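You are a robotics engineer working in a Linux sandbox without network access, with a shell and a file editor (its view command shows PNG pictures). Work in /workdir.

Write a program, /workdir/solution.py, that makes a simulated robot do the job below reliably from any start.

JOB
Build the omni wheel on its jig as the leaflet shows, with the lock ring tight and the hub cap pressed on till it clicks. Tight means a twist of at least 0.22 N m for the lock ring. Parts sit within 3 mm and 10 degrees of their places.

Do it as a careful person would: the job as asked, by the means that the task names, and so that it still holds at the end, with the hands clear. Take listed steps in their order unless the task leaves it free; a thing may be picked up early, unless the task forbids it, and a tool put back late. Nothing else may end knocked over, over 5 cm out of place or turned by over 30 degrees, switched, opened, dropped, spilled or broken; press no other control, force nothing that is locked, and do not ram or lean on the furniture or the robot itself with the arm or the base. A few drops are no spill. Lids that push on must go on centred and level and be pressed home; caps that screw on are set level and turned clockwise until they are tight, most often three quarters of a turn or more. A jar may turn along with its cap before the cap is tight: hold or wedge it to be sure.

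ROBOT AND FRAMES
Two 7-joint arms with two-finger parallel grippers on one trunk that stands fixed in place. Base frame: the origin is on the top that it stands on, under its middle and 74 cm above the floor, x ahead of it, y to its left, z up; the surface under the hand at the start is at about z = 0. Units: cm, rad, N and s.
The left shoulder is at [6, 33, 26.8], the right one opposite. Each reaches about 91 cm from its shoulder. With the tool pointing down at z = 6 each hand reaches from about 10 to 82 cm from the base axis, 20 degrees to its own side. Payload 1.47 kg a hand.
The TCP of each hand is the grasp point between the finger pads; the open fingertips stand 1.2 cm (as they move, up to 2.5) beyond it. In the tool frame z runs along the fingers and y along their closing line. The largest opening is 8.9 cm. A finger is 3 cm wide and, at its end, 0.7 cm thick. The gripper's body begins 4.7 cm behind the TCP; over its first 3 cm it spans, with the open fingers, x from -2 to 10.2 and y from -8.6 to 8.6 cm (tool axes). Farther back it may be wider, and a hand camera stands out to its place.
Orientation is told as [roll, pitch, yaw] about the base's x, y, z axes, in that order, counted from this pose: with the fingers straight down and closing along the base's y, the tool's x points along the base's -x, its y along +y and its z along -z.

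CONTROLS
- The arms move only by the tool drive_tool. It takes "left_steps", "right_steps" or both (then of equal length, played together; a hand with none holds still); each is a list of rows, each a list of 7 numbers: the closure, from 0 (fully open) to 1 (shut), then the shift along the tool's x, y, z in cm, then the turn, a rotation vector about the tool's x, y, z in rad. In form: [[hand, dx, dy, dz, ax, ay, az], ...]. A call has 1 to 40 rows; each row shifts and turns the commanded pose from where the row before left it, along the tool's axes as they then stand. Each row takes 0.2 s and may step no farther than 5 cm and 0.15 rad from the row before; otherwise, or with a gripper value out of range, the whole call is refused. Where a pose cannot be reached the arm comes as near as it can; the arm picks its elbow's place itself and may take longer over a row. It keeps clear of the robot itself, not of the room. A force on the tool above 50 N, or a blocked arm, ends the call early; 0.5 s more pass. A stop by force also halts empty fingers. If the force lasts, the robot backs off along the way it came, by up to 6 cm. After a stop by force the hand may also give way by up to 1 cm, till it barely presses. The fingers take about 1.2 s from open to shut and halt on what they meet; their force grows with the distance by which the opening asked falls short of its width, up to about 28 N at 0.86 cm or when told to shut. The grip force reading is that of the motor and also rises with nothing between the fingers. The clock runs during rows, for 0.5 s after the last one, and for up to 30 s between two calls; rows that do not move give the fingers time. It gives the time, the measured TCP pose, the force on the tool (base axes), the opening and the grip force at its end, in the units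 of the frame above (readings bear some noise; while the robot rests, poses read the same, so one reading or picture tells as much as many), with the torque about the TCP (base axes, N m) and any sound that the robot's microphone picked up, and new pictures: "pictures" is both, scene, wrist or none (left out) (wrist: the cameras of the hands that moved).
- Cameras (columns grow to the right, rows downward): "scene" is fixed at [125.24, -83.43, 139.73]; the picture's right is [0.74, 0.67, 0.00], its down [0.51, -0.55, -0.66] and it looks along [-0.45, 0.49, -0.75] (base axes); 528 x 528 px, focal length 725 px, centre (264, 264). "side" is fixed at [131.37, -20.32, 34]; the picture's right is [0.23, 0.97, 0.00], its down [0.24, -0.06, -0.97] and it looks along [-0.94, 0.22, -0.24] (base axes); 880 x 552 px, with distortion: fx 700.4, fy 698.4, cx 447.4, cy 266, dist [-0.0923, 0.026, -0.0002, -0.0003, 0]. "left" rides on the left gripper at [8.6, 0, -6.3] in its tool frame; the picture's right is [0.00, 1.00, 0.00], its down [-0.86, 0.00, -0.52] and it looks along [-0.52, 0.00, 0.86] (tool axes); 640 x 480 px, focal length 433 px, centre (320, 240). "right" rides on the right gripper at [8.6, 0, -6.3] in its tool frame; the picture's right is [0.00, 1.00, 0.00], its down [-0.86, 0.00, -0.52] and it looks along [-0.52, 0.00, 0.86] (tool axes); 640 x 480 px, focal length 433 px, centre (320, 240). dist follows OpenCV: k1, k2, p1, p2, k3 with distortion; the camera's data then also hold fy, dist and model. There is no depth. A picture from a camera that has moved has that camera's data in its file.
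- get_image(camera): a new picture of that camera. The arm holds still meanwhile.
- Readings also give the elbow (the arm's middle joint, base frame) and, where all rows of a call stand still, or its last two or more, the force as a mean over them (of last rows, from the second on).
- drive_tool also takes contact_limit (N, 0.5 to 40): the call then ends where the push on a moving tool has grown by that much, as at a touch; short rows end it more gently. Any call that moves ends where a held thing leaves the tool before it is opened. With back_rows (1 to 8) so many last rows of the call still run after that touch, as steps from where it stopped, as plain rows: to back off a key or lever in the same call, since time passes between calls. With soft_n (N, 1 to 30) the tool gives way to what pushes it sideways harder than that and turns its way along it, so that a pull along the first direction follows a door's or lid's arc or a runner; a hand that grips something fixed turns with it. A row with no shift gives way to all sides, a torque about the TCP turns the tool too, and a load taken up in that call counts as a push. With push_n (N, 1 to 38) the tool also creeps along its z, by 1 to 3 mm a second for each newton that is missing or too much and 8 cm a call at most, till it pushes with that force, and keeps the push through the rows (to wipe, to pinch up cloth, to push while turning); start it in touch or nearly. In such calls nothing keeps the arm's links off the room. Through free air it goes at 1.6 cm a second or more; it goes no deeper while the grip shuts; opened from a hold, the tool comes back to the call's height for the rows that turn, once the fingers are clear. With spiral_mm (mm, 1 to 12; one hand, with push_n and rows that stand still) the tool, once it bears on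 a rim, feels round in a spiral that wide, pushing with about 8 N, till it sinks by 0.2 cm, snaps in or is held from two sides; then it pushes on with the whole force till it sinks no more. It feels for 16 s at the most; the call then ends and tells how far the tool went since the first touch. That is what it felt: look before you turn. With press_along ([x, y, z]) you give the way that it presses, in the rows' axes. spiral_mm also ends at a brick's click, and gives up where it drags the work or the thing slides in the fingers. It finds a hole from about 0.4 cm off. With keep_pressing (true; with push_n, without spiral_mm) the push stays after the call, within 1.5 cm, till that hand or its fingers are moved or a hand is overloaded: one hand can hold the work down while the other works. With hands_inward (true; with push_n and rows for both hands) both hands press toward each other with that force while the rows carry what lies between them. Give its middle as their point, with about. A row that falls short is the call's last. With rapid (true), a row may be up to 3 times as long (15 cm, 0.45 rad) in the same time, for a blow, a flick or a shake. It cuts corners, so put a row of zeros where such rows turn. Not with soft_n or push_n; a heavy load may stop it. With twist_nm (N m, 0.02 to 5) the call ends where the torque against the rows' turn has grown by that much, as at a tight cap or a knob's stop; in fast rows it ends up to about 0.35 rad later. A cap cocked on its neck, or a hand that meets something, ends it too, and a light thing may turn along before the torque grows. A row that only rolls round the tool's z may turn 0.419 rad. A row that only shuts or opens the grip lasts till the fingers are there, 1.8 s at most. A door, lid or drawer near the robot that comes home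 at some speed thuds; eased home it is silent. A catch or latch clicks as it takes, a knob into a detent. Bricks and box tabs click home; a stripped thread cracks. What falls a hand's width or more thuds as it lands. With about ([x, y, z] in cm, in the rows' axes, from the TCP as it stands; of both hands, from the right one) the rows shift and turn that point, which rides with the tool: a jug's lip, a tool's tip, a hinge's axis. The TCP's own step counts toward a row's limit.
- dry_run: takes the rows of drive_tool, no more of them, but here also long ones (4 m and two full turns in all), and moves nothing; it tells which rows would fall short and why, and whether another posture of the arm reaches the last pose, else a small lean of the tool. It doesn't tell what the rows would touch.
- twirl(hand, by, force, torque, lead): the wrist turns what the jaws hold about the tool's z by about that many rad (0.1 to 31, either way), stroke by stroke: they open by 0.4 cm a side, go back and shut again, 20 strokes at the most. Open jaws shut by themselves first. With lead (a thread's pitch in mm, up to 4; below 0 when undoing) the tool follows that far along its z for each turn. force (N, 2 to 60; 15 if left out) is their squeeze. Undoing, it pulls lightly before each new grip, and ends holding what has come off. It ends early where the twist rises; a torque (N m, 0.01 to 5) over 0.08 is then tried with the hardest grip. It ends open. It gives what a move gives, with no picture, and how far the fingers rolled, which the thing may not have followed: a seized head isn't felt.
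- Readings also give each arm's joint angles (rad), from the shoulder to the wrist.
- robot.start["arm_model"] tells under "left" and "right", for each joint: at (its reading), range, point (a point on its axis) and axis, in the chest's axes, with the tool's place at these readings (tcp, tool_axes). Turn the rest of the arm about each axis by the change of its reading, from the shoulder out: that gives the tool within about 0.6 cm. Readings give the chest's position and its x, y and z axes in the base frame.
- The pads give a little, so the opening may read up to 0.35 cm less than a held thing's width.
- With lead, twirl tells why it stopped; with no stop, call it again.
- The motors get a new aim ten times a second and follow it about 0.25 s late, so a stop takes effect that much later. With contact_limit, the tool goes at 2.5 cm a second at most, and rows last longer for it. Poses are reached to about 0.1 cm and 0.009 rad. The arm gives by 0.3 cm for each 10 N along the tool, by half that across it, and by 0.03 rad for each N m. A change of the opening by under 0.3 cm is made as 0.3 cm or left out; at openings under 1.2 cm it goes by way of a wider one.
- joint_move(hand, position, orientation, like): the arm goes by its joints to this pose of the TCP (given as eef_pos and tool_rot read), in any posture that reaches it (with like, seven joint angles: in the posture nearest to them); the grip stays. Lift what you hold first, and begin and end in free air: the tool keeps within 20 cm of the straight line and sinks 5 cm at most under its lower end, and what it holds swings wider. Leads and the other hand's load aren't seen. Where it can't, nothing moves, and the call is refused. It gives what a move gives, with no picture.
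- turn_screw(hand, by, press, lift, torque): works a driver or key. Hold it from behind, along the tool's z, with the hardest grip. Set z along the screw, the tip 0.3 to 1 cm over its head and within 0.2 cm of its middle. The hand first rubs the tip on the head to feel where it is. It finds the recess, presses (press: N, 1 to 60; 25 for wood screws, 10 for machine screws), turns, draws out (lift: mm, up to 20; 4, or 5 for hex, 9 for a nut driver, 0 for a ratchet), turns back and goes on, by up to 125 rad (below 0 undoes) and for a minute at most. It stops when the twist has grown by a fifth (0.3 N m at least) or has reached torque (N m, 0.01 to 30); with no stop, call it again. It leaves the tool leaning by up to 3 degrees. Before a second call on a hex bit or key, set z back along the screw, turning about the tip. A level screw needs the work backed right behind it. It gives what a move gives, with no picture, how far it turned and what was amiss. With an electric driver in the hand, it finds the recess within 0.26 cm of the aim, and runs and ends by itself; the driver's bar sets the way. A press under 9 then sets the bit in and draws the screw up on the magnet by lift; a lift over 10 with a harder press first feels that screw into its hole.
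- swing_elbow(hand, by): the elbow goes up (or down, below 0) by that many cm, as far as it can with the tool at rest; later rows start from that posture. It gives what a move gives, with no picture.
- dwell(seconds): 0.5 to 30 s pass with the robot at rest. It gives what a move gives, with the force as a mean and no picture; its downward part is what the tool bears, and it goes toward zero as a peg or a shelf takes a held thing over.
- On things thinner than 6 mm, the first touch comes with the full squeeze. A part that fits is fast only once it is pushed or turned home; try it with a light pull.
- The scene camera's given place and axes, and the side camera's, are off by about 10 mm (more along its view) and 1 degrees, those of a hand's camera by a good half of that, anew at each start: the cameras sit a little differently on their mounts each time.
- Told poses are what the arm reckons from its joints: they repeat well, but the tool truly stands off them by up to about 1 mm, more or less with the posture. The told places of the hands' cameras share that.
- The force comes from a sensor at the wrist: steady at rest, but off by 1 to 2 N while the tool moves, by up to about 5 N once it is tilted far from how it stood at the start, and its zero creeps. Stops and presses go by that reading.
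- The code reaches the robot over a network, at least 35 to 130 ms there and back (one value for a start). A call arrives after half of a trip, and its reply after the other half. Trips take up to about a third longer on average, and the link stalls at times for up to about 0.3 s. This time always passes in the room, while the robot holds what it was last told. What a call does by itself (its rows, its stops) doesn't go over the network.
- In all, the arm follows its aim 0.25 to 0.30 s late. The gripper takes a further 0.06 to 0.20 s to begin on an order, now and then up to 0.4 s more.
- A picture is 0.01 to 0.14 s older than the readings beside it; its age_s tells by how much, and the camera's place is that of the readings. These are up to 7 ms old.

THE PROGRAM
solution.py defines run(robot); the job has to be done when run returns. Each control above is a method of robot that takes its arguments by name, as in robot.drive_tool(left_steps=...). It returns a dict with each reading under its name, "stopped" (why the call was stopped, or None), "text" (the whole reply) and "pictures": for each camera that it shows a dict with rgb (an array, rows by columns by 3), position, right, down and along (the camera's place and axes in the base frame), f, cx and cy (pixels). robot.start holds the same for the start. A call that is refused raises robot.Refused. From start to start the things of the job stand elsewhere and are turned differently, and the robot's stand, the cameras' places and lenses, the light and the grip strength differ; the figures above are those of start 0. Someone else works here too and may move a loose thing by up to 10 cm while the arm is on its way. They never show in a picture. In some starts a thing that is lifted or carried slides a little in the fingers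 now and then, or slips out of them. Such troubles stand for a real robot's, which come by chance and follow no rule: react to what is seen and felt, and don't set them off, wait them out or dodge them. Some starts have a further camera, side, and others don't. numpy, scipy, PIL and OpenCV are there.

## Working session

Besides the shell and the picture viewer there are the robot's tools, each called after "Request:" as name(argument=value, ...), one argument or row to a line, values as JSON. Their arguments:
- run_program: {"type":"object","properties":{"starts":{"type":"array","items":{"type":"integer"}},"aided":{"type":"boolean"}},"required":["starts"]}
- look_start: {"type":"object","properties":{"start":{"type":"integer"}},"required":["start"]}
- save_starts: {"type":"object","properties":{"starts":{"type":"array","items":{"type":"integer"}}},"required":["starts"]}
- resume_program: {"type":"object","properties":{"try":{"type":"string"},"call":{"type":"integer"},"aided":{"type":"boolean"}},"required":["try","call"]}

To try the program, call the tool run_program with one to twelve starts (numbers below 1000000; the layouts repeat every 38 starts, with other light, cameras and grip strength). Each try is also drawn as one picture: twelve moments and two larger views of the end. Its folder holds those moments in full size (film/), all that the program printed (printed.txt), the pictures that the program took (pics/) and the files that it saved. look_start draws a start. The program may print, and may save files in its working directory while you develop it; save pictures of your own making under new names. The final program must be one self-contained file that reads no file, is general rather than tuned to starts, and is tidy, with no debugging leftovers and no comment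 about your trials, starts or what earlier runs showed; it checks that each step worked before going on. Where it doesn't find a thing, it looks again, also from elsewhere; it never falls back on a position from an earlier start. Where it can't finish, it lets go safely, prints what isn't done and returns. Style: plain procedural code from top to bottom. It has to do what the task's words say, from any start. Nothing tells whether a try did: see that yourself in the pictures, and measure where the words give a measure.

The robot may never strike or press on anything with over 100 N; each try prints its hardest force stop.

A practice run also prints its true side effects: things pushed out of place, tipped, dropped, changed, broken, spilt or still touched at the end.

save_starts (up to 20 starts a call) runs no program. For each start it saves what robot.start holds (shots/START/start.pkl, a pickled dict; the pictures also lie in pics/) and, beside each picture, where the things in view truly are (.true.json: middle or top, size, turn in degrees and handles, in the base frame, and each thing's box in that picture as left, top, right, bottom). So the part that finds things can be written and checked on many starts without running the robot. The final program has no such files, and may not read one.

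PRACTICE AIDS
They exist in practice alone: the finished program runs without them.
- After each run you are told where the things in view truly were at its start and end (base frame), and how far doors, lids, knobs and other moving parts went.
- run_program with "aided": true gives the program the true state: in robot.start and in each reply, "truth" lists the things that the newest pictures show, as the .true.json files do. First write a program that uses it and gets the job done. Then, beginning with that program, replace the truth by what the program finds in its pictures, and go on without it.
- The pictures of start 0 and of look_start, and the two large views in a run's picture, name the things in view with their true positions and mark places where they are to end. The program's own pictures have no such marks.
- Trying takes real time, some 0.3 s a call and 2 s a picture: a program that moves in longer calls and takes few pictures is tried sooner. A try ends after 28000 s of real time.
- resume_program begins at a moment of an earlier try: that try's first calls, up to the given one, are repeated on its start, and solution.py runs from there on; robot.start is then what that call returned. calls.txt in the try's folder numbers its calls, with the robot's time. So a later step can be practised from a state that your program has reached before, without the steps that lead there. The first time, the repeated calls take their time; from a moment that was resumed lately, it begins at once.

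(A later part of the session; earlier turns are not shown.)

Request:
run_program(
  starts=[2050,2051,2052,2053,2054,2055,2056,2057,2058,2059,2060,2061],
  aided=false,
)

```text
start 2050: the program ran to its end; ended at 688 s after 453 calls; force stops 0; side effects: none; picture: runs/057_start2050/film.png
truly, at the start (base frame, cm): wheel hub middle [29.1, 10.0, 2.8], turned -170.0 degrees; grooved plate middle [25.7, 42.5, 0.5], turned 10.0 degrees; cover plate middle [49.5, 30.4, 0.7], turned 74.0 degrees; roller middle [29.7, -9.2, 2.4], turned 169.0 degrees; roller middle [28.0, -17.0, 2.4], turned -11.0 degrees; roller middle [34.6, -10.2, 2.4], turned 169.0 degrees; roller middle [32.9, -18.0, 2.4], turned -11.0 degrees; roller middle [39.5, -11.2, 2.4], turned 169.0 degrees; roller middle [37.9, -19.0, 2.4], turned 169.0 degrees; lock ring middle [33.2, 26.0, 0.6], turned -127.0 degrees; hub cap middle [53.3, 0.2, 0.8], turned -63.0 degrees; roller board middle [33.8, -14.1, 0.7], turned -101.0 degrees; wheel leaflet middle [69.8, 16.9, 13.3], turned -92.0 degrees
truly, at the end (base frame, cm): wheel hub middle [41.5, 15.0, 5.3], turned -155.0 degrees; grooved plate middle [41.5, 15.0, 4.1], turned -35.0 degrees; cover plate middle [41.5, 15.0, 5.3], turned 25.0 degrees; roller middle [45.7, 12.0, 4.3], turned -35.0 degrees; roller middle [36.8, 12.8, 4.3], turned -155.0 degrees; roller middle [37.3, 18.0, 4.3], turned 144.0 degrees; roller middle [41.0, 9.7, 4.3], turned 85.0 degrees; roller middle [42.0, 20.2, 4.3], turned -95.0 degrees; roller middle [46.2, 17.1, 4.3], turned 25.0 degrees; lock ring middle [41.5, 15.0, 6.5], turned -124.0 degrees; hub cap middle [41.5, 15.0, 8.2], turned -49.0 degrees; wheel leaflet middle [69.8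, 16.9, 13.3], turned -92.0 degrees; roller board middle [33.7, -14.1, 0.7], turned -102.0 degrees
grooved plate: it is not where it seemed to be
The wheel is built.

start 2051: the program ran to its end; ended at 742 s after 466 calls; force stops 0; side effects: none; picture: runs/057_start2051/film.png
truly, at the start (base frame, cm): wheel hub middle [48.4, -18.6, 2.8], turned 144.0 degrees; grooved plate middle [26.9, 11.4, 0.5], turned -65.0 degrees; cover plate middle [53.3, 13.2, 0.7], turned 13.0 degrees; roller middle [37.7, -35.9, 2.4], turned 150.0 degrees; roller middle [33.6, -42.8, 2.4], turned -30.0 degrees; roller middle [42.0, -38.5, 2.4], turned 150.0 degrees; roller middle [37.9, -45.3, 2.4], turned -30.0 degrees; roller middle [46.3, -41.0, 2.4], turned 150.0 degrees; roller middle [42.3, -47.9, 2.4], turned 150.0 degrees; lock ring middle [21.3, -20.0, 0.6], turned -98.0 degrees; hub cap middle [25.9, -12.3, 0.8], turned -133.0 degrees; roller board middle [40.0, -41.9, 0.7], turned -120.0 degrees; wheel leaflet middle [65.4, -28.2, 13.3], turned -93.0 degrees
truly, at the end (base frame, cm): wheel hub middle [36.5, -20.0, 5.3], turned 145.0 degrees; grooved plate middle [36.5, -20.0, 4.2], turned -96.0 degrees; cover plate middle [36.5, -20.0, 5.3], turned -35.0 degrees; roller middle [37.0, -14.9, 4.3], turned -95.0 degrees; roller middle [41.3, -17.9, 4.3], turned -156.0 degrees; roller middle [31.7, -22.2, 4.3], turned 24.0 degrees; roller middle [32.3, -17.0, 4.3], turned 145.0 degrees; roller middle [36.0, -25.2, 4.3], turned 83.0 degrees; roller middle [40.7, -23.0, 4.3], turned -36.0 degrees; lock ring middle [36.5, -20.0, 6.5], turned -107.0 degrees; hub cap middle [36.5, -20.0, 8.2], turned -133.0 degrees; roller board middle [40.0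, -41.9, 0.7], turned -121.0 degrees; wheel leaflet middle [65.4, -28.2, 13.3], turned -93.0 degrees
The wheel is built.

start 2052: the program ran to its end; ended at 701 s after 458 calls; force stops 0; side effects: none; picture: runs/057_start2052/film.png
truly, at the start (base frame, cm): wheel hub middle [41.3, -13.4, 2.8], turned 65.0 degrees; grooved plate middle [24.0, -11.8, 0.5], turned -27.0 degrees; cover plate middle [18.3, 11.4, 0.7], turned -5.0 degrees; roller middle [66.2, 2.9, 2.4], turned -87.0 degrees; roller middle [74.2, 3.2, 2.4], turned 93.0 degrees; roller middle [65.9, 7.9, 2.4], turned -87.0 degrees; roller middle [73.9, 8.2, 2.4], turned 93.0 degrees; roller middle [65.7, 12.9, 2.4], turned -87.0 degrees; roller middle [73.7, 13.3, 2.4], turned -87.0 degrees; lock ring middle [32.8, 3.6, 0.6], turned 109.0 degrees; hub cap middle [71.5, -20.3, 0.8], turned -43.0 degrees; wheel leaflet middle [59.8, 34.2, 13.3], turned 0.0 degrees
truly, at the end (base frame, cm): wheel hub middle [50.0, 6.5, 5.3], turned 56.0 degrees; grooved plate middle [50.0, 6.5, 4.2], turned -63.0 degrees; cover plate middle [50.0, 6.5, 5.3], turned -63.0 degrees; roller middle [47.6, 11.1, 4.3], turned 118.0 degrees; roller middle [52.8, 10.9, 4.3], turned -122.0 degrees; roller middle [52.4, 1.9, 4.3], turned 118.0 degrees; roller middle [44.8, 6.8, 4.3], turned -2.0 degrees; roller middle [55.2, 6.3, 4.3], turned -2.0 degrees; roller middle [47.1, 2.1, 4.3], turned 57.0 degrees; lock ring middle [50.0, 6.5, 6.5], turned 75.0 degrees; hub cap middle [50.0, 6.5, 8.2], turned -11.0 degrees; roller board middle [69.9, 8.2, 0.7], turned 3.0 degrees; wheel leaflet middle [59.8, 34.2, 13.3], turned 0.0 degrees
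The wheel is built.

start 2053: the program ran to its end; ended at 756 s after 484 calls; force stops 0; side effects: none; picture: runs/057_start2053/film.png
truly, at the start (base frame, cm): wheel hub middle [31.8, 14.8, 2.8], turned -154.0 degrees; grooved plate middle [-9.3, 18.3, 0.5], turned -15.0 degrees; cover plate middle [18.5, 27.4, 0.7], turned 134.0 degrees; roller middle [33.3, -25.7, 2.4], turned -112.0 degrees; roller middle [40.7, -28.7, 2.4], turned 68.0 degrees; roller middle [35.1, -21.0, 2.4], turned -112.0 degrees; roller middle [42.5, -24.1, 2.4], turned 68.0 degrees; roller middle [37.0, -16.4, 2.4], turned -112.0 degrees; roller middle [44.4, -19.3, 2.4], turned -112.0 degrees; lock ring middle [49.2, -1.3, 0.6], turned 31.0 degrees; hub cap middle [11.5, 5.8, 0.8], turned -99.0 degrees; wheel leaflet middle [51.6, 21.4, 13.3], turned -44.0 degrees; roller board middle [38.8, -22.6, 0.7], turned -22.0 degrees
truly, at the end (base frame, cm): wheel hub middle [25.8, 4.6, 5.3], turned -170.0 degrees; grooved plate middle [25.8, 4.6, 4.1], turned 71.0 degrees; cover plate middle [25.8, 4.6, 5.3], turned -169.0 degrees; roller middle [30.9, 5.6, 4.3], turned -169.0 degrees; roller middle [27.5, 9.5, 4.3], turned 71.0 degrees; roller middle [29.2, 0.7, 4.3], turned -49.0 degrees; roller middle [20.7, 3.6, 4.3], turned 11.0 degrees; roller middle [22.4, 8.6, 4.3], turned -48.0 degrees; roller middle [24.1, -0.3, 4.3], turned -109.0 degrees; lock ring middle [25.8, 4.6, 6.5], turned 29.0 degrees; hub cap middle [25.8, 4.6, 8.2], turned -83.0 degrees; wheel leaflet middle [51.6, 21.4, 13.3], turned -44.0 degrees; roller board middle [38.8, -22.6, 0.7], turned -22.0 degrees
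The wheel is built.

start 2054: the program ran to its end; ended at 855 s after 528 calls; force stops 0; side effects: none; picture: runs/057_start2054/film.png
truly, at the start (base frame, cm): wheel hub middle [37.5, -22.6, 2.8], turned -166.0 degrees; grooved plate middle [16.4, 8.9, 0.5], turned 93.0 degrees; cover plate middle [35.3, 16.6, 0.7], turned 51.0 degrees; roller middle [25.3, -40.9, 2.4], turned 169.0 degrees; roller middle [23.7, -48.7, 2.4], turned -11.0 degrees; roller middle [30.2, -41.9, 2.4], turned 169.0 degrees; roller middle [28.6, -49.7, 2.4], turned -11.0 degrees; roller middle [35.1, -42.8, 2.4], turned 169.0 degrees; roller middle [33.6, -50.7, 2.4], turned 169.0 degrees; lock ring middle [10.1, -23.8, 0.6], turned 73.0 degrees; hub cap middle [7.8, -8.4, 0.8], turned -58.0 degrees; wheel leaflet middle [55.6, -22.2, 13.3], turned -91.0 degrees
truly, at the end (base frame, cm): wheel hub middle [26.5, -20.0, 5.3], turned 145.0 degrees; grooved plate middle [26.5, -20.0, 4.2], turned 85.0 degrees; cover plate middle [26.5, -20.0, 5.3], turned 24.0 degrees; roller middle [31.2, -17.8, 4.3], turned 25.0 degrees; roller middle [27.0, -14.9, 4.3], turned 85.0 degrees; roller middle [30.7, -23.0, 4.3], turned -36.0 degrees; roller middle [21.8, -22.2, 4.3], turned 24.0 degrees; roller middle [26.0, -25.2, 4.3], turned 85.0 degrees; roller middle [22.3, -17.0, 4.3], turned -35.0 degrees; lock ring middle [26.5, -20.0, 6.5], turned 96.0 degrees; hub cap middle [26.5, -20.0, 8.2], turned -44.0 degrees; wheel leaflet middle [55.6, -22.2, 13.3], turned -91.0 degrees; roller board middle [29.5, -45.8, 0.7], turned -101.0 degrees
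grooved plate: it is not where it seemed to be
The wheel is built.

start 2055: the program ran to its end; ended at 922 s after 591 calls; force stops 0; side effects: none; picture: runs/057_start2055/film.png
truly, at the start (base frame, cm): wheel hub middle [52.2, 8.1, 2.8], turned -104.0 degrees; grooved plate middle [85.9, 13.8, 0.5], turned 125.0 degrees; cover plate middle [81.7, -8.1, 0.7], turned 17.0 degrees; roller middle [37.7, 13.3, 2.4], turned 93.0 degrees; roller middle [29.7, 13.0, 2.4], turned -87.0 degrees; roller middle [37.9, 8.3, 2.4], turned 93.0 degrees; roller middle [29.9, 8.1, 2.4], turned -87.0 degrees; roller middle [38.1, 3.3, 2.4], turned 93.0 degrees; roller middle [30.1, 3.0, 2.4], turned 93.0 degrees; lock ring middle [23.3, -9.7, 0.6], turned 40.0 degrees; hub cap middle [63.4, -12.7, 0.8], turned -66.0 degrees; wheel leaflet middle [42.0, -35.1, 13.3], turned 177.0 degrees; roller board middle [33.9, 8.2, 0.7], turned -177.0 degrees
truly, at the end (base frame, cm): wheel hub middle [50.0, -6.5, 5.3], turned -125.0 degrees; grooved plate middle [50.0, -6.5, 4.2], turned 115.0 degrees; cover plate middle [50.0, -6.5, 5.3], turned 175.0 degrees; roller middle [53.0, -2.3, 4.3], turned -125.0 degrees; roller middle [55.2, -7.0, 4.3], turned -5.0 degrees; roller middle [47.8, -1.8, 4.3], turned 114.0 degrees; roller middle [52.2, -11.3, 4.3], turned 115.0 degrees; roller middle [47.0, -10.7, 4.3], turned -125.0 degrees; roller middle [44.9, -6.0, 4.3], turned -6.0 degrees; lock ring middle [50.0, -6.5, 6.5], turned 53.0 degrees; hub cap middle [50.0, -6.5, 8.2], turned -51.0 degrees; roller board middle [33.9, 8.5, 0.7], turned -178.0 degrees; wheel leaflet middle [42.0, -35.1, 13.3], turned 177.0 degrees
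grooved plate: it slipped out of the fingers
grooved plate: it slipped out of the fingers
The wheel is built.

start 2056: the program ran to its end; ended at 815 s after 520 calls; force stops 0; side effects: none; picture: runs/057_start2056/film.png
truly, at the start (base frame, cm): wheel hub middle [40.8, -27.7, 2.8], turned -114.0 degrees; grooved plate middle [17.9, -14.1, 0.5], turned -102.0 degrees; cover plate middle [36.4, -6.1, 0.7], turned -96.0 degrees; roller middle [27.6, -50.5, 2.4], turned 164.0 degrees; roller middle [25.3, -58.1, 2.4], turned -16.0 degrees; roller middle [32.4, -51.9, 2.4], turned 164.0 degrees; roller middle [30.1, -59.5, 2.4], turned -16.0 degrees; roller middle [37.2, -53.3, 2.4], turned 164.0 degrees; roller middle [35.0, -61.0, 2.4], turned 164.0 degrees; lock ring middle [26.3, -39.8, 0.6], turned 118.0 degrees; hub cap middle [17.7, -40.4, 0.8], turned 94.0 degrees; roller board middle [31.3, -55.7, 0.7], turned -106.0 degrees; wheel leaflet middle [56.8, -35.1, 13.3], turned -91.0 degrees
truly, at the end (base frame, cm): wheel hub middle [31.5, -25.0, 5.3], turned -95.0 degrees; grooved plate middle [31.5, -25.0, 4.2], turned -95.0 degrees; cover plate middle [31.5, -25.0, 5.3], turned -155.0 degrees; roller middle [36.2, -22.9, 4.3], turned 25.0 degrees; roller middle [31.0, -30.2, 4.3], turned 85.0 degrees; roller middle [35.8, -28.1, 4.3], turned 145.0 degrees; roller middle [27.3, -22.0, 4.3], turned 145.0 degrees; roller middle [26.8, -27.2, 4.3], turned -156.0 degrees; roller middle [32.0, -19.8, 4.3], turned -95.0 degrees; lock ring middle [31.5, -25.0, 6.5], turned 91.0 degrees; hub cap middle [31.5, -25.0, 8.2], turned 133.0 degrees; wheel leaflet middle [56.8, -35.1, 13.3], turned -91.0 degrees; roller board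 middle [31.0, -55.6, 0.7], turned -107.0 degrees
cover plate: it slipped out of the fingers
The wheel is built.

start 2057: the program ran to its end; ended at 786 s after 498 calls; force stops 0; side effects: none; picture: runs/057_start2057/film.png
truly, at the start (base frame, cm): wheel hub middle [41.2, -18.1, 2.8], turned 141.0 degrees; grooved plate middle [70.7, 11.4, 0.5], turned 45.0 degrees; cover plate middle [78.4, -14.2, 0.7], turned -116.0 degrees; roller middle [33.9, -0.1, 2.4], turned 64.0 degrees; roller middle [26.8, 3.4, 2.4], turned -116.0 degrees; roller middle [31.8, -4.6, 2.4], turned 64.0 degrees; roller middle [24.6, -1.1, 2.4], turned -116.0 degrees; roller middle [29.6, -9.1, 2.4], turned 64.0 degrees; roller middle [22.4, -5.7, 2.4], turned 64.0 degrees; lock ring middle [25.1, -18.1, 0.6], turned -146.0 degrees; hub cap middle [54.0, 9.2, 0.8], turned 125.0 degrees; wheel leaflet middle [42.4, -33.9, 13.3], turned -180.0 degrees; roller board middle [28.2, -2.9, 0.7], turned 154.0 degrees
truly, at the end (base frame, cm): wheel hub middle [50.0, -6.5, 5.3], turned 176.0 degrees; grooved plate middle [50.0, -6.5, 4.2], turned -4.0 degrees; cover plate middle [50.0, -6.5, 5.3], turned 56.0 degrees; roller middle [47.1, -10.8, 4.3], turned -124.0 degrees; roller middle [47.7, -1.8, 4.3], turned -64.0 degrees; roller middle [52.9, -2.2, 4.3], turned 56.0 degrees; roller middle [52.3, -11.2, 4.3], turned 116.0 degrees; roller middle [44.8, -6.2, 4.3], turned -4.0 degrees; roller middle [55.2, -6.8, 4.3], turned 176.0 degrees; lock ring middle [50.0, -6.5, 6.5], turned -136.0 degrees; hub cap middle [50.0, -6.5, 8.2], turned 110.0 degrees; wheel leaflet middle [42.4, -33.9, 13.3], turned -180.0 degrees; roller board middle [28.1, -3.1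, 0.7], turned 154.0 degrees
hub: it slipped out of the fingers
The wheel is built.

start 2058: the program ran to its end; ended at 795 s after 493 calls; force stops 0; side effects: none; picture: runs/057_start2058/film.png
truly, at the start (base frame, cm): wheel hub middle [18.8, -10.2, 2.8], turned 81.0 degrees; grooved plate middle [10.3, 13.9, 0.5], turned 111.0 degrees; cover plate middle [32.0, 3.1, 0.7], turned -66.0 degrees; roller middle [15.6, -42.9, 2.4], turned -168.0 degrees; roller middle [17.2, -50.7, 2.4], turned 12.0 degrees; roller middle [20.5, -41.8, 2.4], turned -168.0 degrees; roller middle [22.1, -49.7, 2.4], turned 12.0 degrees; roller middle [25.4, -40.8, 2.4], turned -168.0 degrees; roller middle [27.0, -48.7, 2.4], turned -168.0 degrees; lock ring middle [28.6, -30.9, 0.6], turned -22.0 degrees; hub cap middle [16.8, -24.1, 0.8], turned -113.0 degrees; wheel leaflet middle [54.7, -16.1, 13.3], turned -89.0 degrees; roller board middle [21.3, -45.8, 0.7], turned -78.0 degrees
truly, at the end (base frame, cm): wheel hub middle [26.5, -15.0, 5.3], turned 85.0 degrees; grooved plate middle [26.5, -15.0, 4.2], turned 85.0 degrees; cover plate middle [26.5, -15.0, 5.3], turned -95.0 degrees; roller middle [25.9, -20.2, 4.3], turned 84.0 degrees; roller middle [30.7, -18.0, 4.3], turned 145.0 degrees; roller middle [21.7, -17.2, 4.3], turned -156.0 degrees; roller middle [31.2, -12.9, 4.3], turned 26.0 degrees; roller middle [22.2, -12.0, 4.3], turned 145.0 degrees; roller middle [26.9, -9.9, 4.3], turned 85.0 degrees; lock ring middle [26.5, -15.0, 6.5], turned -46.0 degrees; hub cap middle [26.5, -15.0, 8.2], turned -99.0 degrees; wheel leaflet middle [54.7, -16.1, 13.3], turned -89.0 degrees; roller board middle [21.2, -45.8, 0.7], turned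 -79.0 degrees
grooved plate: it has been moved
The wheel is built.

start 2059: the program ran to its end; ended at 770 s after 475 calls; force stops 0; side effects: none; picture: runs/057_start2059/film.png
truly, at the start (base frame, cm): wheel hub middle [28.2, -14.7, 2.8], turned 44.0 degrees; grooved plate middle [36.8, 10.7, 0.5], turned -68.0 degrees; cover plate middle [55.3, 27.6, 0.7], turned -130.0 degrees; roller middle [29.8, -29.2, 2.4], turned 159.0 degrees; roller middle [26.8, -36.6, 2.4], turned -21.0 degrees; roller middle [34.4, -31.0, 2.4], turned 159.0 degrees; roller middle [31.4, -38.5, 2.4], turned -21.0 degrees; roller middle [39.1, -32.9, 2.4], turned 159.0 degrees; roller middle [36.2, -40.3, 2.4], turned 159.0 degrees; lock ring middle [50.0, -24.4, 0.6], turned 150.0 degrees; hub cap middle [38.0, -18.5, 0.8], turned 60.0 degrees; wheel leaflet middle [68.8, -5.7, 13.3], turned -85.0 degrees; roller board middle [32.9, -34.8, 0.7], turned -111.0 degrees
truly, at the end (base frame, cm): wheel hub middle [41.5, -5.0, 5.3], turned 86.0 degrees; grooved plate middle [41.5, -5.0, 4.2], turned -94.0 degrees; cover plate middle [41.5, -5.0, 5.3], turned -155.0 degrees; roller middle [45.8, -7.9, 4.3], turned -35.0 degrees; roller middle [46.2, -2.8, 4.3], turned 25.0 degrees; roller middle [37.2, -2.1, 4.3], turned -33.0 degrees; roller middle [41.1, -10.2, 4.3], turned 85.0 degrees; roller middle [36.9, -7.3, 4.3], turned 26.0 degrees; roller middle [41.9, 0.2, 4.3], turned 86.0 degrees; lock ring middle [41.5, -5.0, 6.5], turned 110.0 degrees; hub cap middle [41.5, -5.0, 8.2], turned 73.0 degrees; wheel leaflet middle [68.8, -5.7, 13.3], turned -85.0 degrees; roller board middle [32.7, -34.7, 0.7], turned -111.0 degrees
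The wheel is built.

start 2060: the program ran to its end; ended at 735 s after 483 calls; force stops 0; side effects: none; picture: runs/057_start2060/film.png
truly, at the start (base frame, cm): wheel hub middle [73.9, 3.5, 2.8], turned 101.0 degrees; grooved plate middle [53.8, 15.7, 0.5], turned 68.0 degrees; cover plate middle [86.2, -6.5, 0.7], turned -156.0 degrees; roller middle [28.9, -5.5, 2.4], turned 128.0 degrees; roller middle [22.5, -10.4, 2.4], turned -52.0 degrees; roller middle [32.0, -9.4, 2.4], turned 128.0 degrees; roller middle [25.6, -14.3, 2.4], turned -52.0 degrees; roller middle [35.1, -13.4, 2.4], turned 128.0 degrees; roller middle [28.8, -18.3, 2.4], turned 128.0 degrees; lock ring middle [27.5, 15.6, 0.6], turned -124.0 degrees; hub cap middle [71.7, -6.3, 0.8], turned -167.0 degrees; wheel leaflet middle [55.6, -35.8, 13.3], turned -180.0 degrees; roller board middle [28.8, -11.9, 0.7], turned -142.0 degrees
truly, at the end (base frame, cm): wheel hub middle [60.0, -6.5, 5.3], turned 117.0 degrees; grooved plate middle [60.0, -6.5, 4.1], turned 55.0 degrees; cover plate middle [60.0, -6.5, 5.3], turned -65.0 degrees; roller middle [65.2, -6.9, 4.3], turned 176.0 degrees; roller middle [63.0, -2.2, 4.3], turned 56.0 degrees; roller middle [57.7, -1.7, 4.3], turned 115.0 degrees; roller middle [62.3, -11.2, 4.3], turned 116.0 degrees; roller middle [54.8, -6.0, 4.3], turned -5.0 degrees; roller middle [57.1, -10.7, 4.3], turned -125.0 degrees; lock ring middle [60.0, -6.5, 6.5], turned 167.0 degrees; hub cap middle [60.0, -6.5, 8.2], turned -167.0 degrees; wheel leaflet middle [55.6, -35.8, 13.3], turned -180.0 degrees; roller board middle [28.8, -11.9, 0.7], turned -142.0 degrees
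The wheel is built.

start 2061: the program ran to its end; ended at 851 s after 516 calls; force stops 0; side effects: none; picture: runs/057_start2061/film.png
truly, at the start (base frame, cm): wheel hub middle [24.3, -30.6, 2.8], turned 152.0 degrees; grooved plate middle [1.4, 14.5, 0.5], turned -104.0 degrees; cover plate middle [29.0, 0.6, 0.7], turned -153.0 degrees; roller middle [20.1, -40.9, 2.4], turned -178.0 degrees; roller middle [20.3, -48.9, 2.4], turned 2.0 degrees; roller middle [25.1, -40.7, 2.4], turned -178.0 degrees; roller middle [25.3, -48.7, 2.4], turned 2.0 degrees; roller middle [30.1, -40.5, 2.4], turned -178.0 degrees; roller middle [30.4, -48.5, 2.4], turned -178.0 degrees; lock ring middle [10.3, -21.5, 0.6], turned -13.0 degrees; hub cap middle [37.4, -32.7, 0.8], turned -145.0 degrees; wheel leaflet middle [52.7, -28.3, 13.3], turned -93.0 degrees
truly, at the end (base frame, cm): wheel hub middle [26.5, -15.0, 5.3], turned 145.0 degrees; grooved plate middle [26.5, -15.0, 4.2], turned -156.0 degrees; cover plate middle [26.5, -15.0, 5.3], turned -156.0 degrees; roller middle [26.0, -20.2, 4.3], turned -97.0 degrees; roller middle [30.7, -18.0, 4.3], turned 143.0 degrees; roller middle [22.3, -11.9, 4.3], turned 143.0 degrees; roller middle [27.0, -9.8, 4.3], turned 84.0 degrees; roller middle [21.6, -17.1, 4.3], turned 24.0 degrees; roller middle [31.2, -12.8, 4.3], turned -155.0 degrees; lock ring middle [26.5, -15.0, 6.5], turned 157.0 degrees; hub cap middle [26.5, -15.0, 8.2], turned -146.0 degrees; wheel leaflet middle [52.7, -28.3, 13.3], turned -93.0 degrees; roller board middle [25.0, -44.7, 0.7], turned -88.0 degrees
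The wheel is built.
```

View /workdir/runs/057_start2055/film.png

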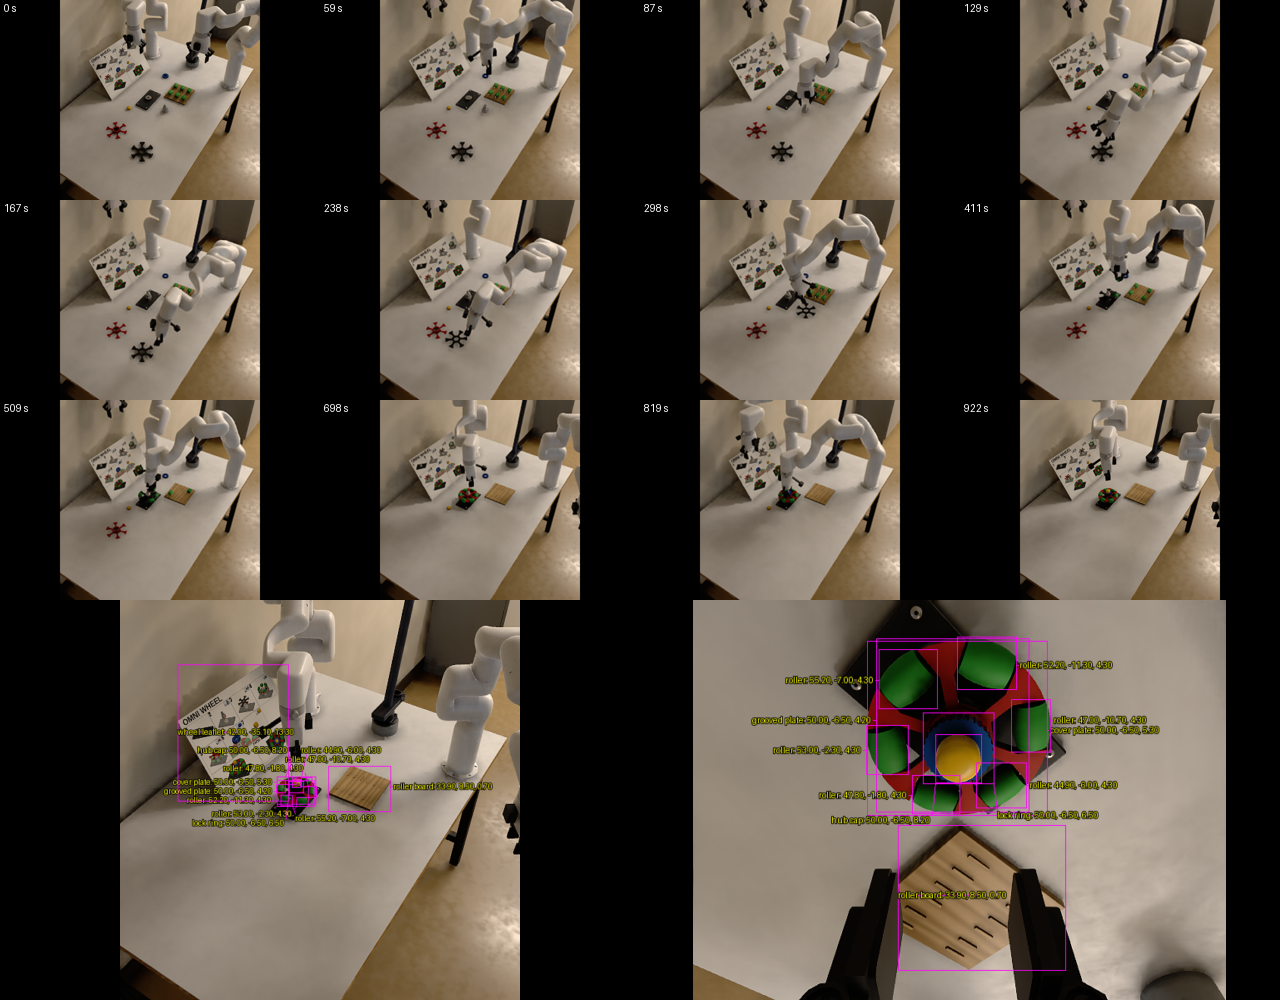

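```bash
cd /workdir; cp solution.py fallback_057.py; rm -rf src_057; cp -r src src_057; ls runs/057_start2055; for d in runs/057_*; do echo $d; grep -n -i "twirl" $d/calls.txt | tail -2 | cut -c1-260; grep -n -i -E "snap|click|thud|crack" $d/calls.txt | cut -c1-200; done | head -70
```

```text
calls.txt
film
film.png
pics
printed.txt
solution.py
runs/057_start2050
414:414 640.9 s twirl
runs/057_start2051
423:423 671.9 s twirl
427:427 691.1 s twirl
runs/057_start2052
415:415 632.7 s twirl
419:419 651.8 s twirl
runs/057_start2053
444:444 698.4 s twirl
runs/057_start2054
483:483 775.5 s twirl
487:487 794.6 s twirl
runs/057_start2055
544:544 842.2 s twirl
548:548 862.0 s twirl
runs/057_start2056
465:465 718.1 s twirl
469:469 738.1 s twirl
runs/057_start2057
455:455 719.2 s twirl
459:459 738.5 s twirl
runs/057_start2058
454:454 741.5 s twirl
runs/057_start2059
436:436 720.6 s twirl
runs/057_start2060
440:440 666.1 s twirl
444:444 685.4 s twirl
runs/057_start2061
471:471 776.6 s twirl
475:475 794.6 s twirl
```

Request:
run_program(
  starts=[2062,2063,2064,2065,2066,2067,2068,2069,2070,2071,2072,2073],
  aided=false,
)

```text
start 2062: the program ran to its end; ended at 1038 s after 594 calls; force stops 0; side effects: none; picture: runs/058_start2062/film.png
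truly, at the start (base frame, cm): wheel hub middle [10.4, -10.3, 2.8], turned 113.0 degrees; grooved plate middle [15.3, 6.7, 0.5], turned -4.0 degrees; cover plate middle [40.4, 2.5, 0.7], turned 3.0 degrees; roller middle [20.6, -43.0, 2.4], turned -180.0 degrees; roller middle [20.6, -51.0, 2.4], turned 0.0 degrees; roller middle [25.6, -43.0, 2.4], turned -180.0 degrees; roller middle [25.6, -51.0, 2.4], turned 0.0 degrees; roller middle [30.6, -43.0, 2.4], turned -180.0 degrees; roller middle [30.7, -51.0, 2.4], turned -180.0 degrees; lock ring middle [32.8, -33.4, 0.6], turned 67.0 degrees; hub cap middle [10.5, -52.7, 0.8], turned 21.0 degrees; wheel leaflet middle [49.2, -30.2, 13.3], turned -92.0 degrees
truly, at the end (base frame, cm): wheel hub middle [21.5, -25.0, 5.3], turned 25.0 degrees; grooved plate middle [21.5, -25.0, 4.2], turned 24.0 degrees; cover plate middle [21.5, -25.0, 5.3], turned 24.0 degrees; roller middle [22.0, -19.9, 4.3], turned 84.0 degrees; roller middle [16.7, -27.2, 4.3], turned 24.0 degrees; roller middle [21.0, -30.2, 4.3], turned 85.0 degrees; roller middle [26.3, -22.9, 4.3], turned -156.0 degrees; roller middle [25.7, -28.1, 4.3], turned 144.0 degrees; roller middle [17.3, -22.0, 4.3], turned 144.0 degrees; lock ring middle [21.5, -25.0, 6.5], turned 26.0 degrees; hub cap middle [21.5, -25.0, 8.2], turned 130.0 degrees; wheel leaflet middle [49.2, -30.2, 13.3], turned -92.0 degrees; roller board middle [25.4, -47.0, 0.7], turned -89.0 degrees
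hub: it has been moved
hub: no hand reaches it
The wheel is built.

start 2063: the program ran to its end; ended at 864 s after 509 calls; force stops 0; side effects: none; picture: runs/058_start2063/film.png
truly, at the start (base frame, cm): wheel hub middle [20.1, -33.0, 2.8], turned -158.0 degrees; grooved plate middle [29.0, 8.1, 0.5], turned 78.0 degrees; cover plate middle [20.8, -14.3, 0.7], turned -64.0 degrees; roller middle [21.7, -45.7, 2.4], turned 180.0 degrees; roller middle [21.6, -53.7, 2.4], turned 0.0 degrees; roller middle [26.7, -45.8, 2.4], turned 180.0 degrees; roller middle [26.6, -53.8, 2.4], turned 0.0 degrees; roller middle [31.7, -45.8, 2.4], turned 180.0 degrees; roller middle [31.7, -53.8, 2.4], turned 180.0 degrees; lock ring middle [28.2, -35.3, 0.6], turned -127.0 degrees; hub cap middle [42.8, -47.0, 0.8], turned 72.0 degrees; wheel leaflet middle [64.6, -31.7, 13.3], turned -86.0 degrees
truly, at the end (base frame, cm): wheel hub middle [36.5, -25.0, 5.3], turned -94.0 degrees; grooved plate middle [36.5, -25.0, 4.1], turned 86.0 degrees; cover plate middle [36.5, -25.0, 5.3], turned -34.0 degrees; roller middle [31.9, -27.3, 4.3], turned -154.0 degrees; roller middle [41.1, -22.7, 4.3], turned -154.0 degrees; roller middle [32.2, -22.1, 4.3], turned -34.0 degrees; roller middle [36.2, -30.1, 4.3], turned -94.0 degrees; roller middle [40.8, -27.9, 4.3], turned -34.0 degrees; roller middle [36.9, -19.9, 4.3], turned 86.0 degrees; lock ring middle [36.5, -25.0, 6.5], turned -155.0 degrees; hub cap middle [36.5, -25.0, 8.2], turned 104.0 degrees; wheel leaflet middle [64.6, -31.7, 13.3], turned -86.0 degrees; roller board middle [26.8, -49.8, 0.7], turned -91.0 degrees
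hub cap: it has been moved
The wheel is built.

start 2064: the program ran to its end; ended at 874 s after 547 calls; force stops 0; side effects: none; picture: runs/058_start2064/film.png
truly, at the start (base frame, cm): wheel hub middle [21.2, -20.8, 2.8], turned -5.0 degrees; grooved plate middle [36.2, 20.9, 0.5], turned -98.0 degrees; cover plate middle [27.8, -2.1, 0.7], turned -72.0 degrees; roller middle [27.7, -35.8, 2.4], turned 163.0 degrees; roller middle [25.3, -43.4, 2.4], turned -17.0 degrees; roller middle [32.5, -37.2, 2.4], turned 163.0 degrees; roller middle [30.1, -44.8, 2.4], turned -17.0 degrees; roller middle [37.3, -38.6, 2.4], turned 163.0 degrees; roller middle [35.0, -46.3, 2.4], turned 163.0 degrees; lock ring middle [7.6, -46.9, 0.6], turned 46.0 degrees; hub cap middle [46.3, -29.5, 0.8], turned -67.0 degrees; wheel leaflet middle [60.8, -23.7, 13.3], turned -89.0 degrees
truly, at the end (base frame, cm): wheel hub middle [31.5, -20.0, 5.3], turned 25.0 degrees; grooved plate middle [31.5, -20.0, 4.2], turned -154.0 degrees; cover plate middle [31.5, -20.0, 5.3], turned -94.0 degrees; roller middle [36.1, -17.7, 4.3], turned -153.0 degrees; roller middle [31.2, -25.2, 4.3], turned 87.0 degrees; roller middle [35.8, -22.9, 4.3], turned -34.0 degrees; roller middle [27.2, -17.1, 4.3], turned -33.0 degrees; roller middle [26.9, -22.3, 4.3], turned -154.0 degrees; roller middle [31.9, -14.8, 4.3], turned 86.0 degrees; lock ring middle [31.5, -20.0, 6.5], turned 150.0 degrees; hub cap middle [31.5, -20.0, 8.2], turned -51.0 degrees; roller board middle [31.3, -41.0, 0.7], turned -106.0 degrees; wheel leaflet middle [60.8, -23.7, 13.3], turned -89.0 degrees
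lock ring: it slipped out of the fingers
lock ring: the left hand fell short
The wheel is built.

start 2065: the program ran to its end; ended at 748 s after 466 calls; force stops 0; side effects: none; picture: runs/058_start2065/film.png
truly, at the start (base frame, cm): wheel hub middle [28.6, 14.5, 2.8], turned -74.0 degrees; grooved plate middle [0.5, 17.2, 0.5], turned 30.0 degrees; cover plate middle [27.9, 32.4, 0.7], turned -48.0 degrees; roller middle [50.9, -29.3, 2.4], turned -104.0 degrees; roller middle [58.6, -31.4, 2.4], turned 76.0 degrees; roller middle [52.2, -24.5, 2.4], turned -104.0 degrees; roller middle [59.9, -26.5, 2.4], turned 76.0 degrees; roller middle [53.4, -19.6, 2.4], turned -104.0 degrees; roller middle [61.2, -21.6, 2.4], turned -104.0 degrees; lock ring middle [28.1, -34.5, 0.6], turned 7.0 degrees; hub cap middle [43.9, 1.9, 0.8], turned -40.0 degrees; wheel leaflet middle [57.1, 10.8, 13.3], turned -43.0 degrees; roller board middle [56.0, -25.5, 0.7], turned -14.0 degrees
truly, at the end (base frame, cm): wheel hub middle [32.9, -2.5, 5.3], turned -170.0 degrees; grooved plate middle [32.9, -2.5, 4.1], turned -50.0 degrees; cover plate middle [32.9, -2.5, 5.3], turned -109.0 degrees; roller middle [34.7, 2.4, 4.3], turned -110.0 degrees; roller middle [36.3, -6.5, 4.3], turned 130.0 degrees; roller middle [31.2, -7.4, 4.3], turned -110.0 degrees; roller middle [38.1, -1.6, 4.3], turned -170.0 degrees; roller middle [27.8, -3.4, 4.3], turned -170.0 degrees; roller middle [29.6, 1.5, 4.3], turned 131.0 degrees; lock ring middle [32.9, -2.5, 6.5], turned -4.0 degrees; hub cap middle [32.9, -2.5, 8.2], turned -53.0 degrees; wheel leaflet middle [57.1, 10.8, 13.3], turned -43.0 degrees; roller board middle [56.1, -25.3, 0.7], turned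 -15.0 degrees
The wheel is built.

start 2066: the program ran to its end; ended at 797 s after 509 calls; force stops 0; side effects: none; picture: runs/058_start2066/film.png
truly, at the start (base frame, cm): wheel hub middle [6.9, -14.0, 2.8], turned 120.0 degrees; grooved plate middle [16.5, -2.5, 0.5], turned 97.0 degrees; cover plate middle [34.6, -2.2, 0.7], turned 153.0 degrees; roller middle [10.5, -54.1, 2.4], turned -146.0 degrees; roller middle [14.9, -60.8, 2.4], turned 34.0 degrees; roller middle [14.7, -51.3, 2.4], turned -146.0 degrees; roller middle [19.1, -58.0, 2.4], turned 34.0 degrees; roller middle [18.8, -48.5, 2.4], turned -146.0 degrees; roller middle [23.3, -55.1, 2.4], turned -146.0 degrees; lock ring middle [42.9, -20.3, 0.6], turned 80.0 degrees; hub cap middle [42.7, -43.1, 0.8], turned -116.0 degrees; roller board middle [16.9, -54.6, 0.7], turned -56.0 degrees; wheel leaflet middle [61.6, -28.3, 13.3], turned -91.0 degrees
truly, at the end (base frame, cm): wheel hub middle [31.5, -25.0, 5.3], turned 145.0 degrees; grooved plate middle [31.5, -25.0, 4.1], turned 85.0 degrees; cover plate middle [31.5, -25.0, 5.3], turned 145.0 degrees; roller middle [32.0, -19.8, 4.3], turned -95.0 degrees; roller middle [31.0, -30.2, 4.3], turned -95.0 degrees; roller middle [35.7, -28.1, 4.3], turned -35.0 degrees; roller middle [26.7, -27.2, 4.3], turned -156.0 degrees; roller middle [27.2, -22.0, 4.3], turned -35.0 degrees; roller middle [36.2, -22.9, 4.3], turned -155.0 degrees; lock ring middle [31.5, -25.0, 6.5], turned 55.0 degrees; hub cap middle [31.5, -25.0, 8.2], turned -67.0 degrees; wheel leaflet middle [61.6, -28.3, 13.3], turned -91.0 degrees; roller board middle [16.9, -54.6, 0.7], turned -56.0 degrees
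hub cap: the grip is not right
The wheel is built.

start 2067: the program ran to its end; ended at 755 s after 487 calls; force stops 0; side effects: none; picture: runs/058_start2067/film.png
truly, at the start (base frame, cm): wheel hub middle [21.0, -24.7, 2.8], turned 103.0 degrees; grooved plate middle [33.0, 7.3, 0.5], turned 29.0 degrees; cover plate middle [18.0, -11.8, 0.7], turned 101.0 degrees; roller middle [25.8, -40.9, 2.4], turned -173.0 degrees; roller middle [26.6, -48.9, 2.4], turned 7.0 degrees; roller middle [30.7, -40.3, 2.4], turned -173.0 degrees; roller middle [31.6, -48.3, 2.4], turned 7.0 degrees; roller middle [35.7, -39.8, 2.4], turned -173.0 degrees; roller middle [36.6, -47.7, 2.4], turned -173.0 degrees; lock ring middle [21.7, -58.3, 0.6], turned 99.0 degrees; hub cap middle [30.3, -60.7, 0.8], turned 16.0 degrees; wheel leaflet middle [54.1, -37.5, 13.3], turned -95.0 degrees
truly, at the end (base frame, cm): wheel hub middle [31.5, -25.0, 5.3], turned 145.0 degrees; grooved plate middle [31.5, -25.0, 4.1], turned 24.0 degrees; cover plate middle [31.5, -25.0, 5.3], turned 84.0 degrees; roller middle [27.2, -21.9, 4.3], turned -35.0 degrees; roller middle [35.7, -28.0, 4.3], turned -36.0 degrees; roller middle [26.7, -27.1, 4.3], turned -156.0 degrees; roller middle [36.2, -22.8, 4.3], turned 25.0 degrees; roller middle [30.9, -30.1, 4.3], turned 84.0 degrees; roller middle [32.0, -19.7, 4.3], turned -96.0 degrees; lock ring middle [31.5, -25.0, 6.5], turned 146.0 degrees; hub cap middle [31.5, -25.0, 8.2], turned 76.0 degrees; wheel leaflet middle [54.1, -37.5, 13.3], turned -95.0 degrees; roller board middle [31.3, -44.3, 0.7], turned -83.0 degrees
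cover plate: it has been moved
The wheel is built.

start 2068: the program ran to its end; ended at 793 s after 502 calls; force stops 0; side effects: none; picture: runs/058_start2068/film.png
truly, at the start (base frame, cm): wheel hub middle [43.4, 19.0, 2.8], turned 68.0 degrees; grooved plate middle [68.7, 0.5, 0.5], turned -127.0 degrees; cover plate middle [85.3, -11.2, 0.7], turned 88.0 degrees; roller middle [17.9, -3.4, 2.4], turned 123.0 degrees; roller middle [11.1, -7.6, 2.4], turned -57.0 degrees; roller middle [20.6, -7.6, 2.4], turned 123.0 degrees; roller middle [13.8, -11.8, 2.4], turned -57.0 degrees; roller middle [23.3, -11.8, 2.4], turned 123.0 degrees; roller middle [16.6, -16.1, 2.4], turned 123.0 degrees; lock ring middle [60.8, -18.7, 0.6], turned -38.0 degrees; hub cap middle [42.4, -19.5, 0.8], turned -157.0 degrees; wheel leaflet middle [49.5, -35.8, 13.3], turned 178.0 degrees; roller board middle [17.2, -9.7, 0.7], turned -147.0 degrees
truly, at the end (base frame, cm): wheel hub middle [50.0, -6.5, 5.3], turned 55.0 degrees; grooved plate middle [50.0, -6.5, 4.2], turned -126.0 degrees; cover plate middle [50.0, -6.5, 5.3], turned -6.0 degrees; roller middle [55.1, -7.0, 4.3], turned -6.0 degrees; roller middle [44.8, -5.9, 4.3], turned -6.0 degrees; roller middle [52.1, -11.3, 4.3], turned 114.0 degrees; roller middle [46.9, -10.7, 4.3], turned 54.0 degrees; roller middle [53.0, -2.3, 4.3], turned -126.0 degrees; roller middle [47.9, -1.8, 4.3], turned 114.0 degrees; lock ring middle [50.0, -6.5, 6.5], turned -44.0 degrees; hub cap middle [50.0, -6.5, 8.2], turned -141.0 degrees; wheel leaflet middle [49.5, -35.8, 13.3], turned 178.0 degrees; roller board middle [17.0, -9.5, 0.7], turned -147.0 degrees
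The wheel is built.

start 2069: the program ran to its end; ended at 694 s after 461 calls; force stops 0; side effects: none; picture: runs/058_start2069/film.png
truly, at the start (base frame, cm): wheel hub middle [37.1, -25.2, 2.8], turned 31.0 degrees; grooved plate middle [19.3, -2.7, 0.5], turned -59.0 degrees; cover plate middle [26.4, 23.8, 0.7], turned 90.0 degrees; roller middle [56.1, -35.3, 2.4], turned -100.0 degrees; roller middle [63.9, -36.8, 2.4], turned 80.0 degrees; roller middle [56.9, -30.3, 2.4], turned -100.0 degrees; roller middle [64.8, -31.8, 2.4], turned 80.0 degrees; roller middle [57.8, -25.4, 2.4], turned -100.0 degrees; roller middle [65.7, -26.8, 2.4], turned -100.0 degrees; lock ring middle [35.7, -39.9, 0.6], turned 103.0 degrees; hub cap middle [55.4, -13.6, 0.8], turned -175.0 degrees; roller board middle [60.9, -31.1, 0.7], turned -10.0 degrees; wheel leaflet middle [64.8, 6.7, 13.3], turned -41.0 degrees
truly, at the end (base frame, cm): wheel hub middle [40.0, -9.5, 5.3], turned 12.0 degrees; grooved plate middle [40.0, -9.6, 4.1], turned -48.0 degrees; cover plate middle [40.0, -9.5, 5.3], turned 72.0 degrees; roller middle [38.3, -14.5, 4.3], turned 72.0 degrees; roller middle [45.1, -8.5, 4.3], turned -168.0 degrees; roller middle [36.5, -5.8, 4.3], turned 132.0 degrees; roller middle [43.4, -13.4, 4.3], turned 132.0 degrees; roller middle [41.6, -4.7, 4.3], turned 72.0 degrees; roller middle [34.9, -10.7, 4.3], turned -167.0 degrees; lock ring middle [40.0, -9.5, 6.5], turned 121.0 degrees; hub cap middle [40.0, -9.5, 8.2], turned -160.0 degrees; wheel leaflet middle [64.8, 6.7, 13.3], turned -41.0 degrees; roller board middle [60.9, -31.1, 0.7], turned -10.0 degrees
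The wheel is built.

start 2070: the program ran to its end; ended at 623 s after 423 calls; force stops 0; side effects: none; picture: runs/058_start2070/film.png
truly, at the start (base frame, cm): wheel hub middle [29.8, -31.7, 2.8], turned -124.0 degrees; grooved plate middle [27.4, 24.7, 0.5], turned 166.0 degrees; cover plate middle [52.5, 17.4, 0.7], turned -166.0 degrees; roller middle [29.6, -42.9, 2.4], turned 170.0 degrees; roller middle [28.1, -50.7, 2.4], turned -10.0 degrees; roller middle [34.5, -43.7, 2.4], turned 170.0 degrees; roller middle [33.0, -51.6, 2.4], turned -10.0 degrees; roller middle [39.4, -44.6, 2.4], turned 170.0 degrees; roller middle [38.1, -52.5, 2.4], turned 170.0 degrees; lock ring middle [11.8, -20.2, 0.6], turned -77.0 degrees; hub cap middle [38.5, -31.8, 0.8], turned 37.0 degrees; wheel leaflet middle [58.3, -17.1, 13.3], turned -102.0 degrees
truly, at the end (base frame, cm): wheel hub middle [36.5, -15.0, 5.3], turned -91.0 degrees; grooved plate middle [36.5, -15.0, 4.2], turned 149.0 degrees; cover plate middle [44.8, -2.3, 0.7], turned -122.0 degrees; roller middle [41.1, -12.5, 4.3], turned -151.0 degrees; roller middle [32.0, -12.4, 4.3], turned 149.0 degrees; roller middle [32.0, -17.6, 4.3], turned -151.0 degrees; roller middle [36.3, -20.2, 4.3], turned 89.0 degrees; roller middle [41.0, -17.7, 4.3], turned 149.0 degrees; roller middle [36.6, -9.8, 4.3], turned -91.0 degrees; lock ring middle [11.8, -20.2, 0.6], turned -77.0 degrees; hub cap middle [38.5, -31.8, 0.8], turned 37.0 degrees; wheel leaflet middle [58.3, -17.1, 13.3], turned -102.0 degrees
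grooved plate: it slipped out of the fingers
cover plate: it slipped out of the fingers
Stopped: it slipped out of the fingers.
Not put on: cover plate, lock ring, hub cap.

start 2071: the program ran to its end; ended at 1026 s after 588 calls; force stops 0; side effects: none; picture: runs/058_start2071/film.png
truly, at the start (base frame, cm): wheel hub middle [16.8, -4.5, 2.8], turned 77.0 degrees; grooved plate middle [24.1, 16.8, 0.5], turned -89.0 degrees; cover plate middle [33.3, -1.8, 0.7], turned -34.0 degrees; roller middle [22.4, -37.6, 2.4], turned 143.0 degrees; roller middle [17.5, -44.0, 2.4], turned -37.0 degrees; roller middle [26.4, -40.7, 2.4], turned 143.0 degrees; roller middle [21.5, -47.0, 2.4], turned -37.0 degrees; roller middle [30.3, -43.7, 2.4], turned 143.0 degrees; roller middle [25.5, -50.1, 2.4], turned 143.0 degrees; lock ring middle [6.1, -22.9, 0.6], turned 100.0 degrees; hub cap middle [40.4, -23.4, 0.8], turned -23.0 degrees; wheel leaflet middle [56.2, -33.6, 13.3], turned -87.0 degrees
truly, at the end (base frame, cm): wheel hub middle [26.5, -20.0, 5.3], turned 86.0 degrees; grooved plate middle [26.5, -20.0, 4.2], turned -155.0 degrees; cover plate middle [26.5, -20.0, 5.3], turned -36.0 degrees; roller middle [21.8, -22.1, 4.3], turned -155.0 degrees; roller middle [26.1, -25.3, 4.3], turned 85.0 degrees; roller middle [27.0, -14.9, 4.3], turned 84.0 degrees; roller middle [22.3, -17.1, 4.3], turned 145.0 degrees; roller middle [30.8, -23.0, 4.3], turned 145.0 degrees; roller middle [31.2, -17.9, 4.3], turned 25.0 degrees; lock ring middle [26.5, -20.0, 6.5], turned 39.0 degrees; hub cap middle [26.5, -20.0, 8.2], turned -39.0 degrees; roller board middle [24.0, -43.9, 0.7], turned -127.0 degrees; wheel leaflet middle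 [56.2, -33.6, 13.3], turned -87.0 degrees
lock ring: it slipped out of the fingers
lock ring: it slipped out of the fingers
The wheel is built.

start 2072: the program ran to its end; ended at 718 s after 459 calls; force stops 0; side effects: none; picture: runs/058_start2072/film.png
truly, at the start (base frame, cm): wheel hub middle [30.7, 20.9, 2.8], turned 127.0 degrees; grooved plate middle [-9.8, 19.0, 0.5], turned 12.0 degrees; cover plate middle [12.6, 14.3, 0.7], turned -107.0 degrees; roller middle [32.5, -24.6, 2.4], turned -107.0 degrees; roller middle [40.1, -27.0, 2.4], turned 73.0 degrees; roller middle [34.0, -19.8, 2.4], turned -107.0 degrees; roller middle [41.6, -22.3, 2.4], turned 73.0 degrees; roller middle [35.5, -15.0, 2.4], turned -107.0 degrees; roller middle [43.1, -17.4, 2.4], turned -107.0 degrees; lock ring middle [18.1, -8.9, 0.6], turned 66.0 degrees; hub cap middle [16.4, 0.3, 0.8], turned 39.0 degrees; wheel leaflet middle [51.9, 21.6, 13.3], turned -45.0 degrees; roller board middle [37.8, -21.0, 0.7], turned -17.0 degrees
truly, at the end (base frame, cm): wheel hub middle [29.3, 1.1, 5.3], turned 70.0 degrees; grooved plate middle [29.4, 1.0, 4.1], turned -51.0 degrees; cover plate middle [29.4, 1.0, 5.3], turned -171.0 degrees; roller middle [34.4, 1.9, 4.3], turned 9.0 degrees; roller middle [24.2, 0.2, 4.3], turned 9.0 degrees; roller middle [26.1, 5.1, 4.3], turned -51.0 degrees; roller middle [31.2, 5.9, 4.3], turned 69.0 degrees; roller middle [27.5, -3.8, 4.3], turned -111.0 degrees; roller middle [32.7, -3.0, 4.3], turned 130.0 degrees; lock ring middle [29.3, 1.1, 6.5], turned 79.0 degrees; hub cap middle [29.3, 1.1, 8.2], turned 23.0 degrees; roller board middle [37.8, -20.9, 0.7], turned -17.0 degrees; wheel leaflet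 middle [51.9, 21.6, 13.3], turned -45.0 degrees
The wheel is built.

start 2073: the program ran to its end; ended at 797 s after 491 calls; force stops 0; side effects: none; picture: runs/058_start2073/film.png
truly, at the start (base frame, cm): wheel hub middle [37.1, -18.2, 2.8], turned 17.0 degrees; grooved plate middle [25.5, 18.1, 0.5], turned -163.0 degrees; cover plate middle [44.5, 7.0, 0.7], turned 98.0 degrees; roller middle [29.2, -41.6, 2.4], turned 161.0 degrees; roller middle [26.5, -49.2, 2.4], turned -19.0 degrees; roller middle [33.9, -43.3, 2.4], turned 161.0 degrees; roller middle [31.3, -50.8, 2.4], turned -19.0 degrees; roller middle [38.7, -44.9, 2.4], turned 161.0 degrees; roller middle [36.1, -52.5, 2.4], turned 161.0 degrees; lock ring middle [11.0, -17.4, 0.6], turned -161.0 degrees; hub cap middle [34.6, -31.5, 0.8], turned 44.0 degrees; wheel leaflet middle [57.0, -24.9, 13.3], turned -91.0 degrees
truly, at the end (base frame, cm): wheel hub middle [26.5, -20.0, 5.3], turned 26.0 degrees; grooved plate middle [26.5, -20.0, 4.1], turned 146.0 degrees; cover plate middle [26.5, -20.1, 5.3], turned 86.0 degrees; roller middle [31.1, -17.8, 4.3], turned 26.0 degrees; roller middle [22.2, -17.1, 4.3], turned 146.0 degrees; roller middle [26.8, -14.8, 4.3], turned 86.0 degrees; roller middle [26.1, -25.2, 4.3], turned 86.0 degrees; roller middle [30.8, -23.0, 4.3], turned -34.0 degrees; roller middle [21.8, -22.3, 4.3], turned -155.0 degrees; lock ring middle [26.5, -20.0, 6.5], turned -170.0 degrees; hub cap middle [26.5, -20.0, 8.2], turned 44.0 degrees; wheel leaflet middle [57.0, -24.9, 13.3], turned -91.0 degrees; roller board middle [32.6, -47.0, 0.7], turned -109.0 degrees
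The wheel is built.
```

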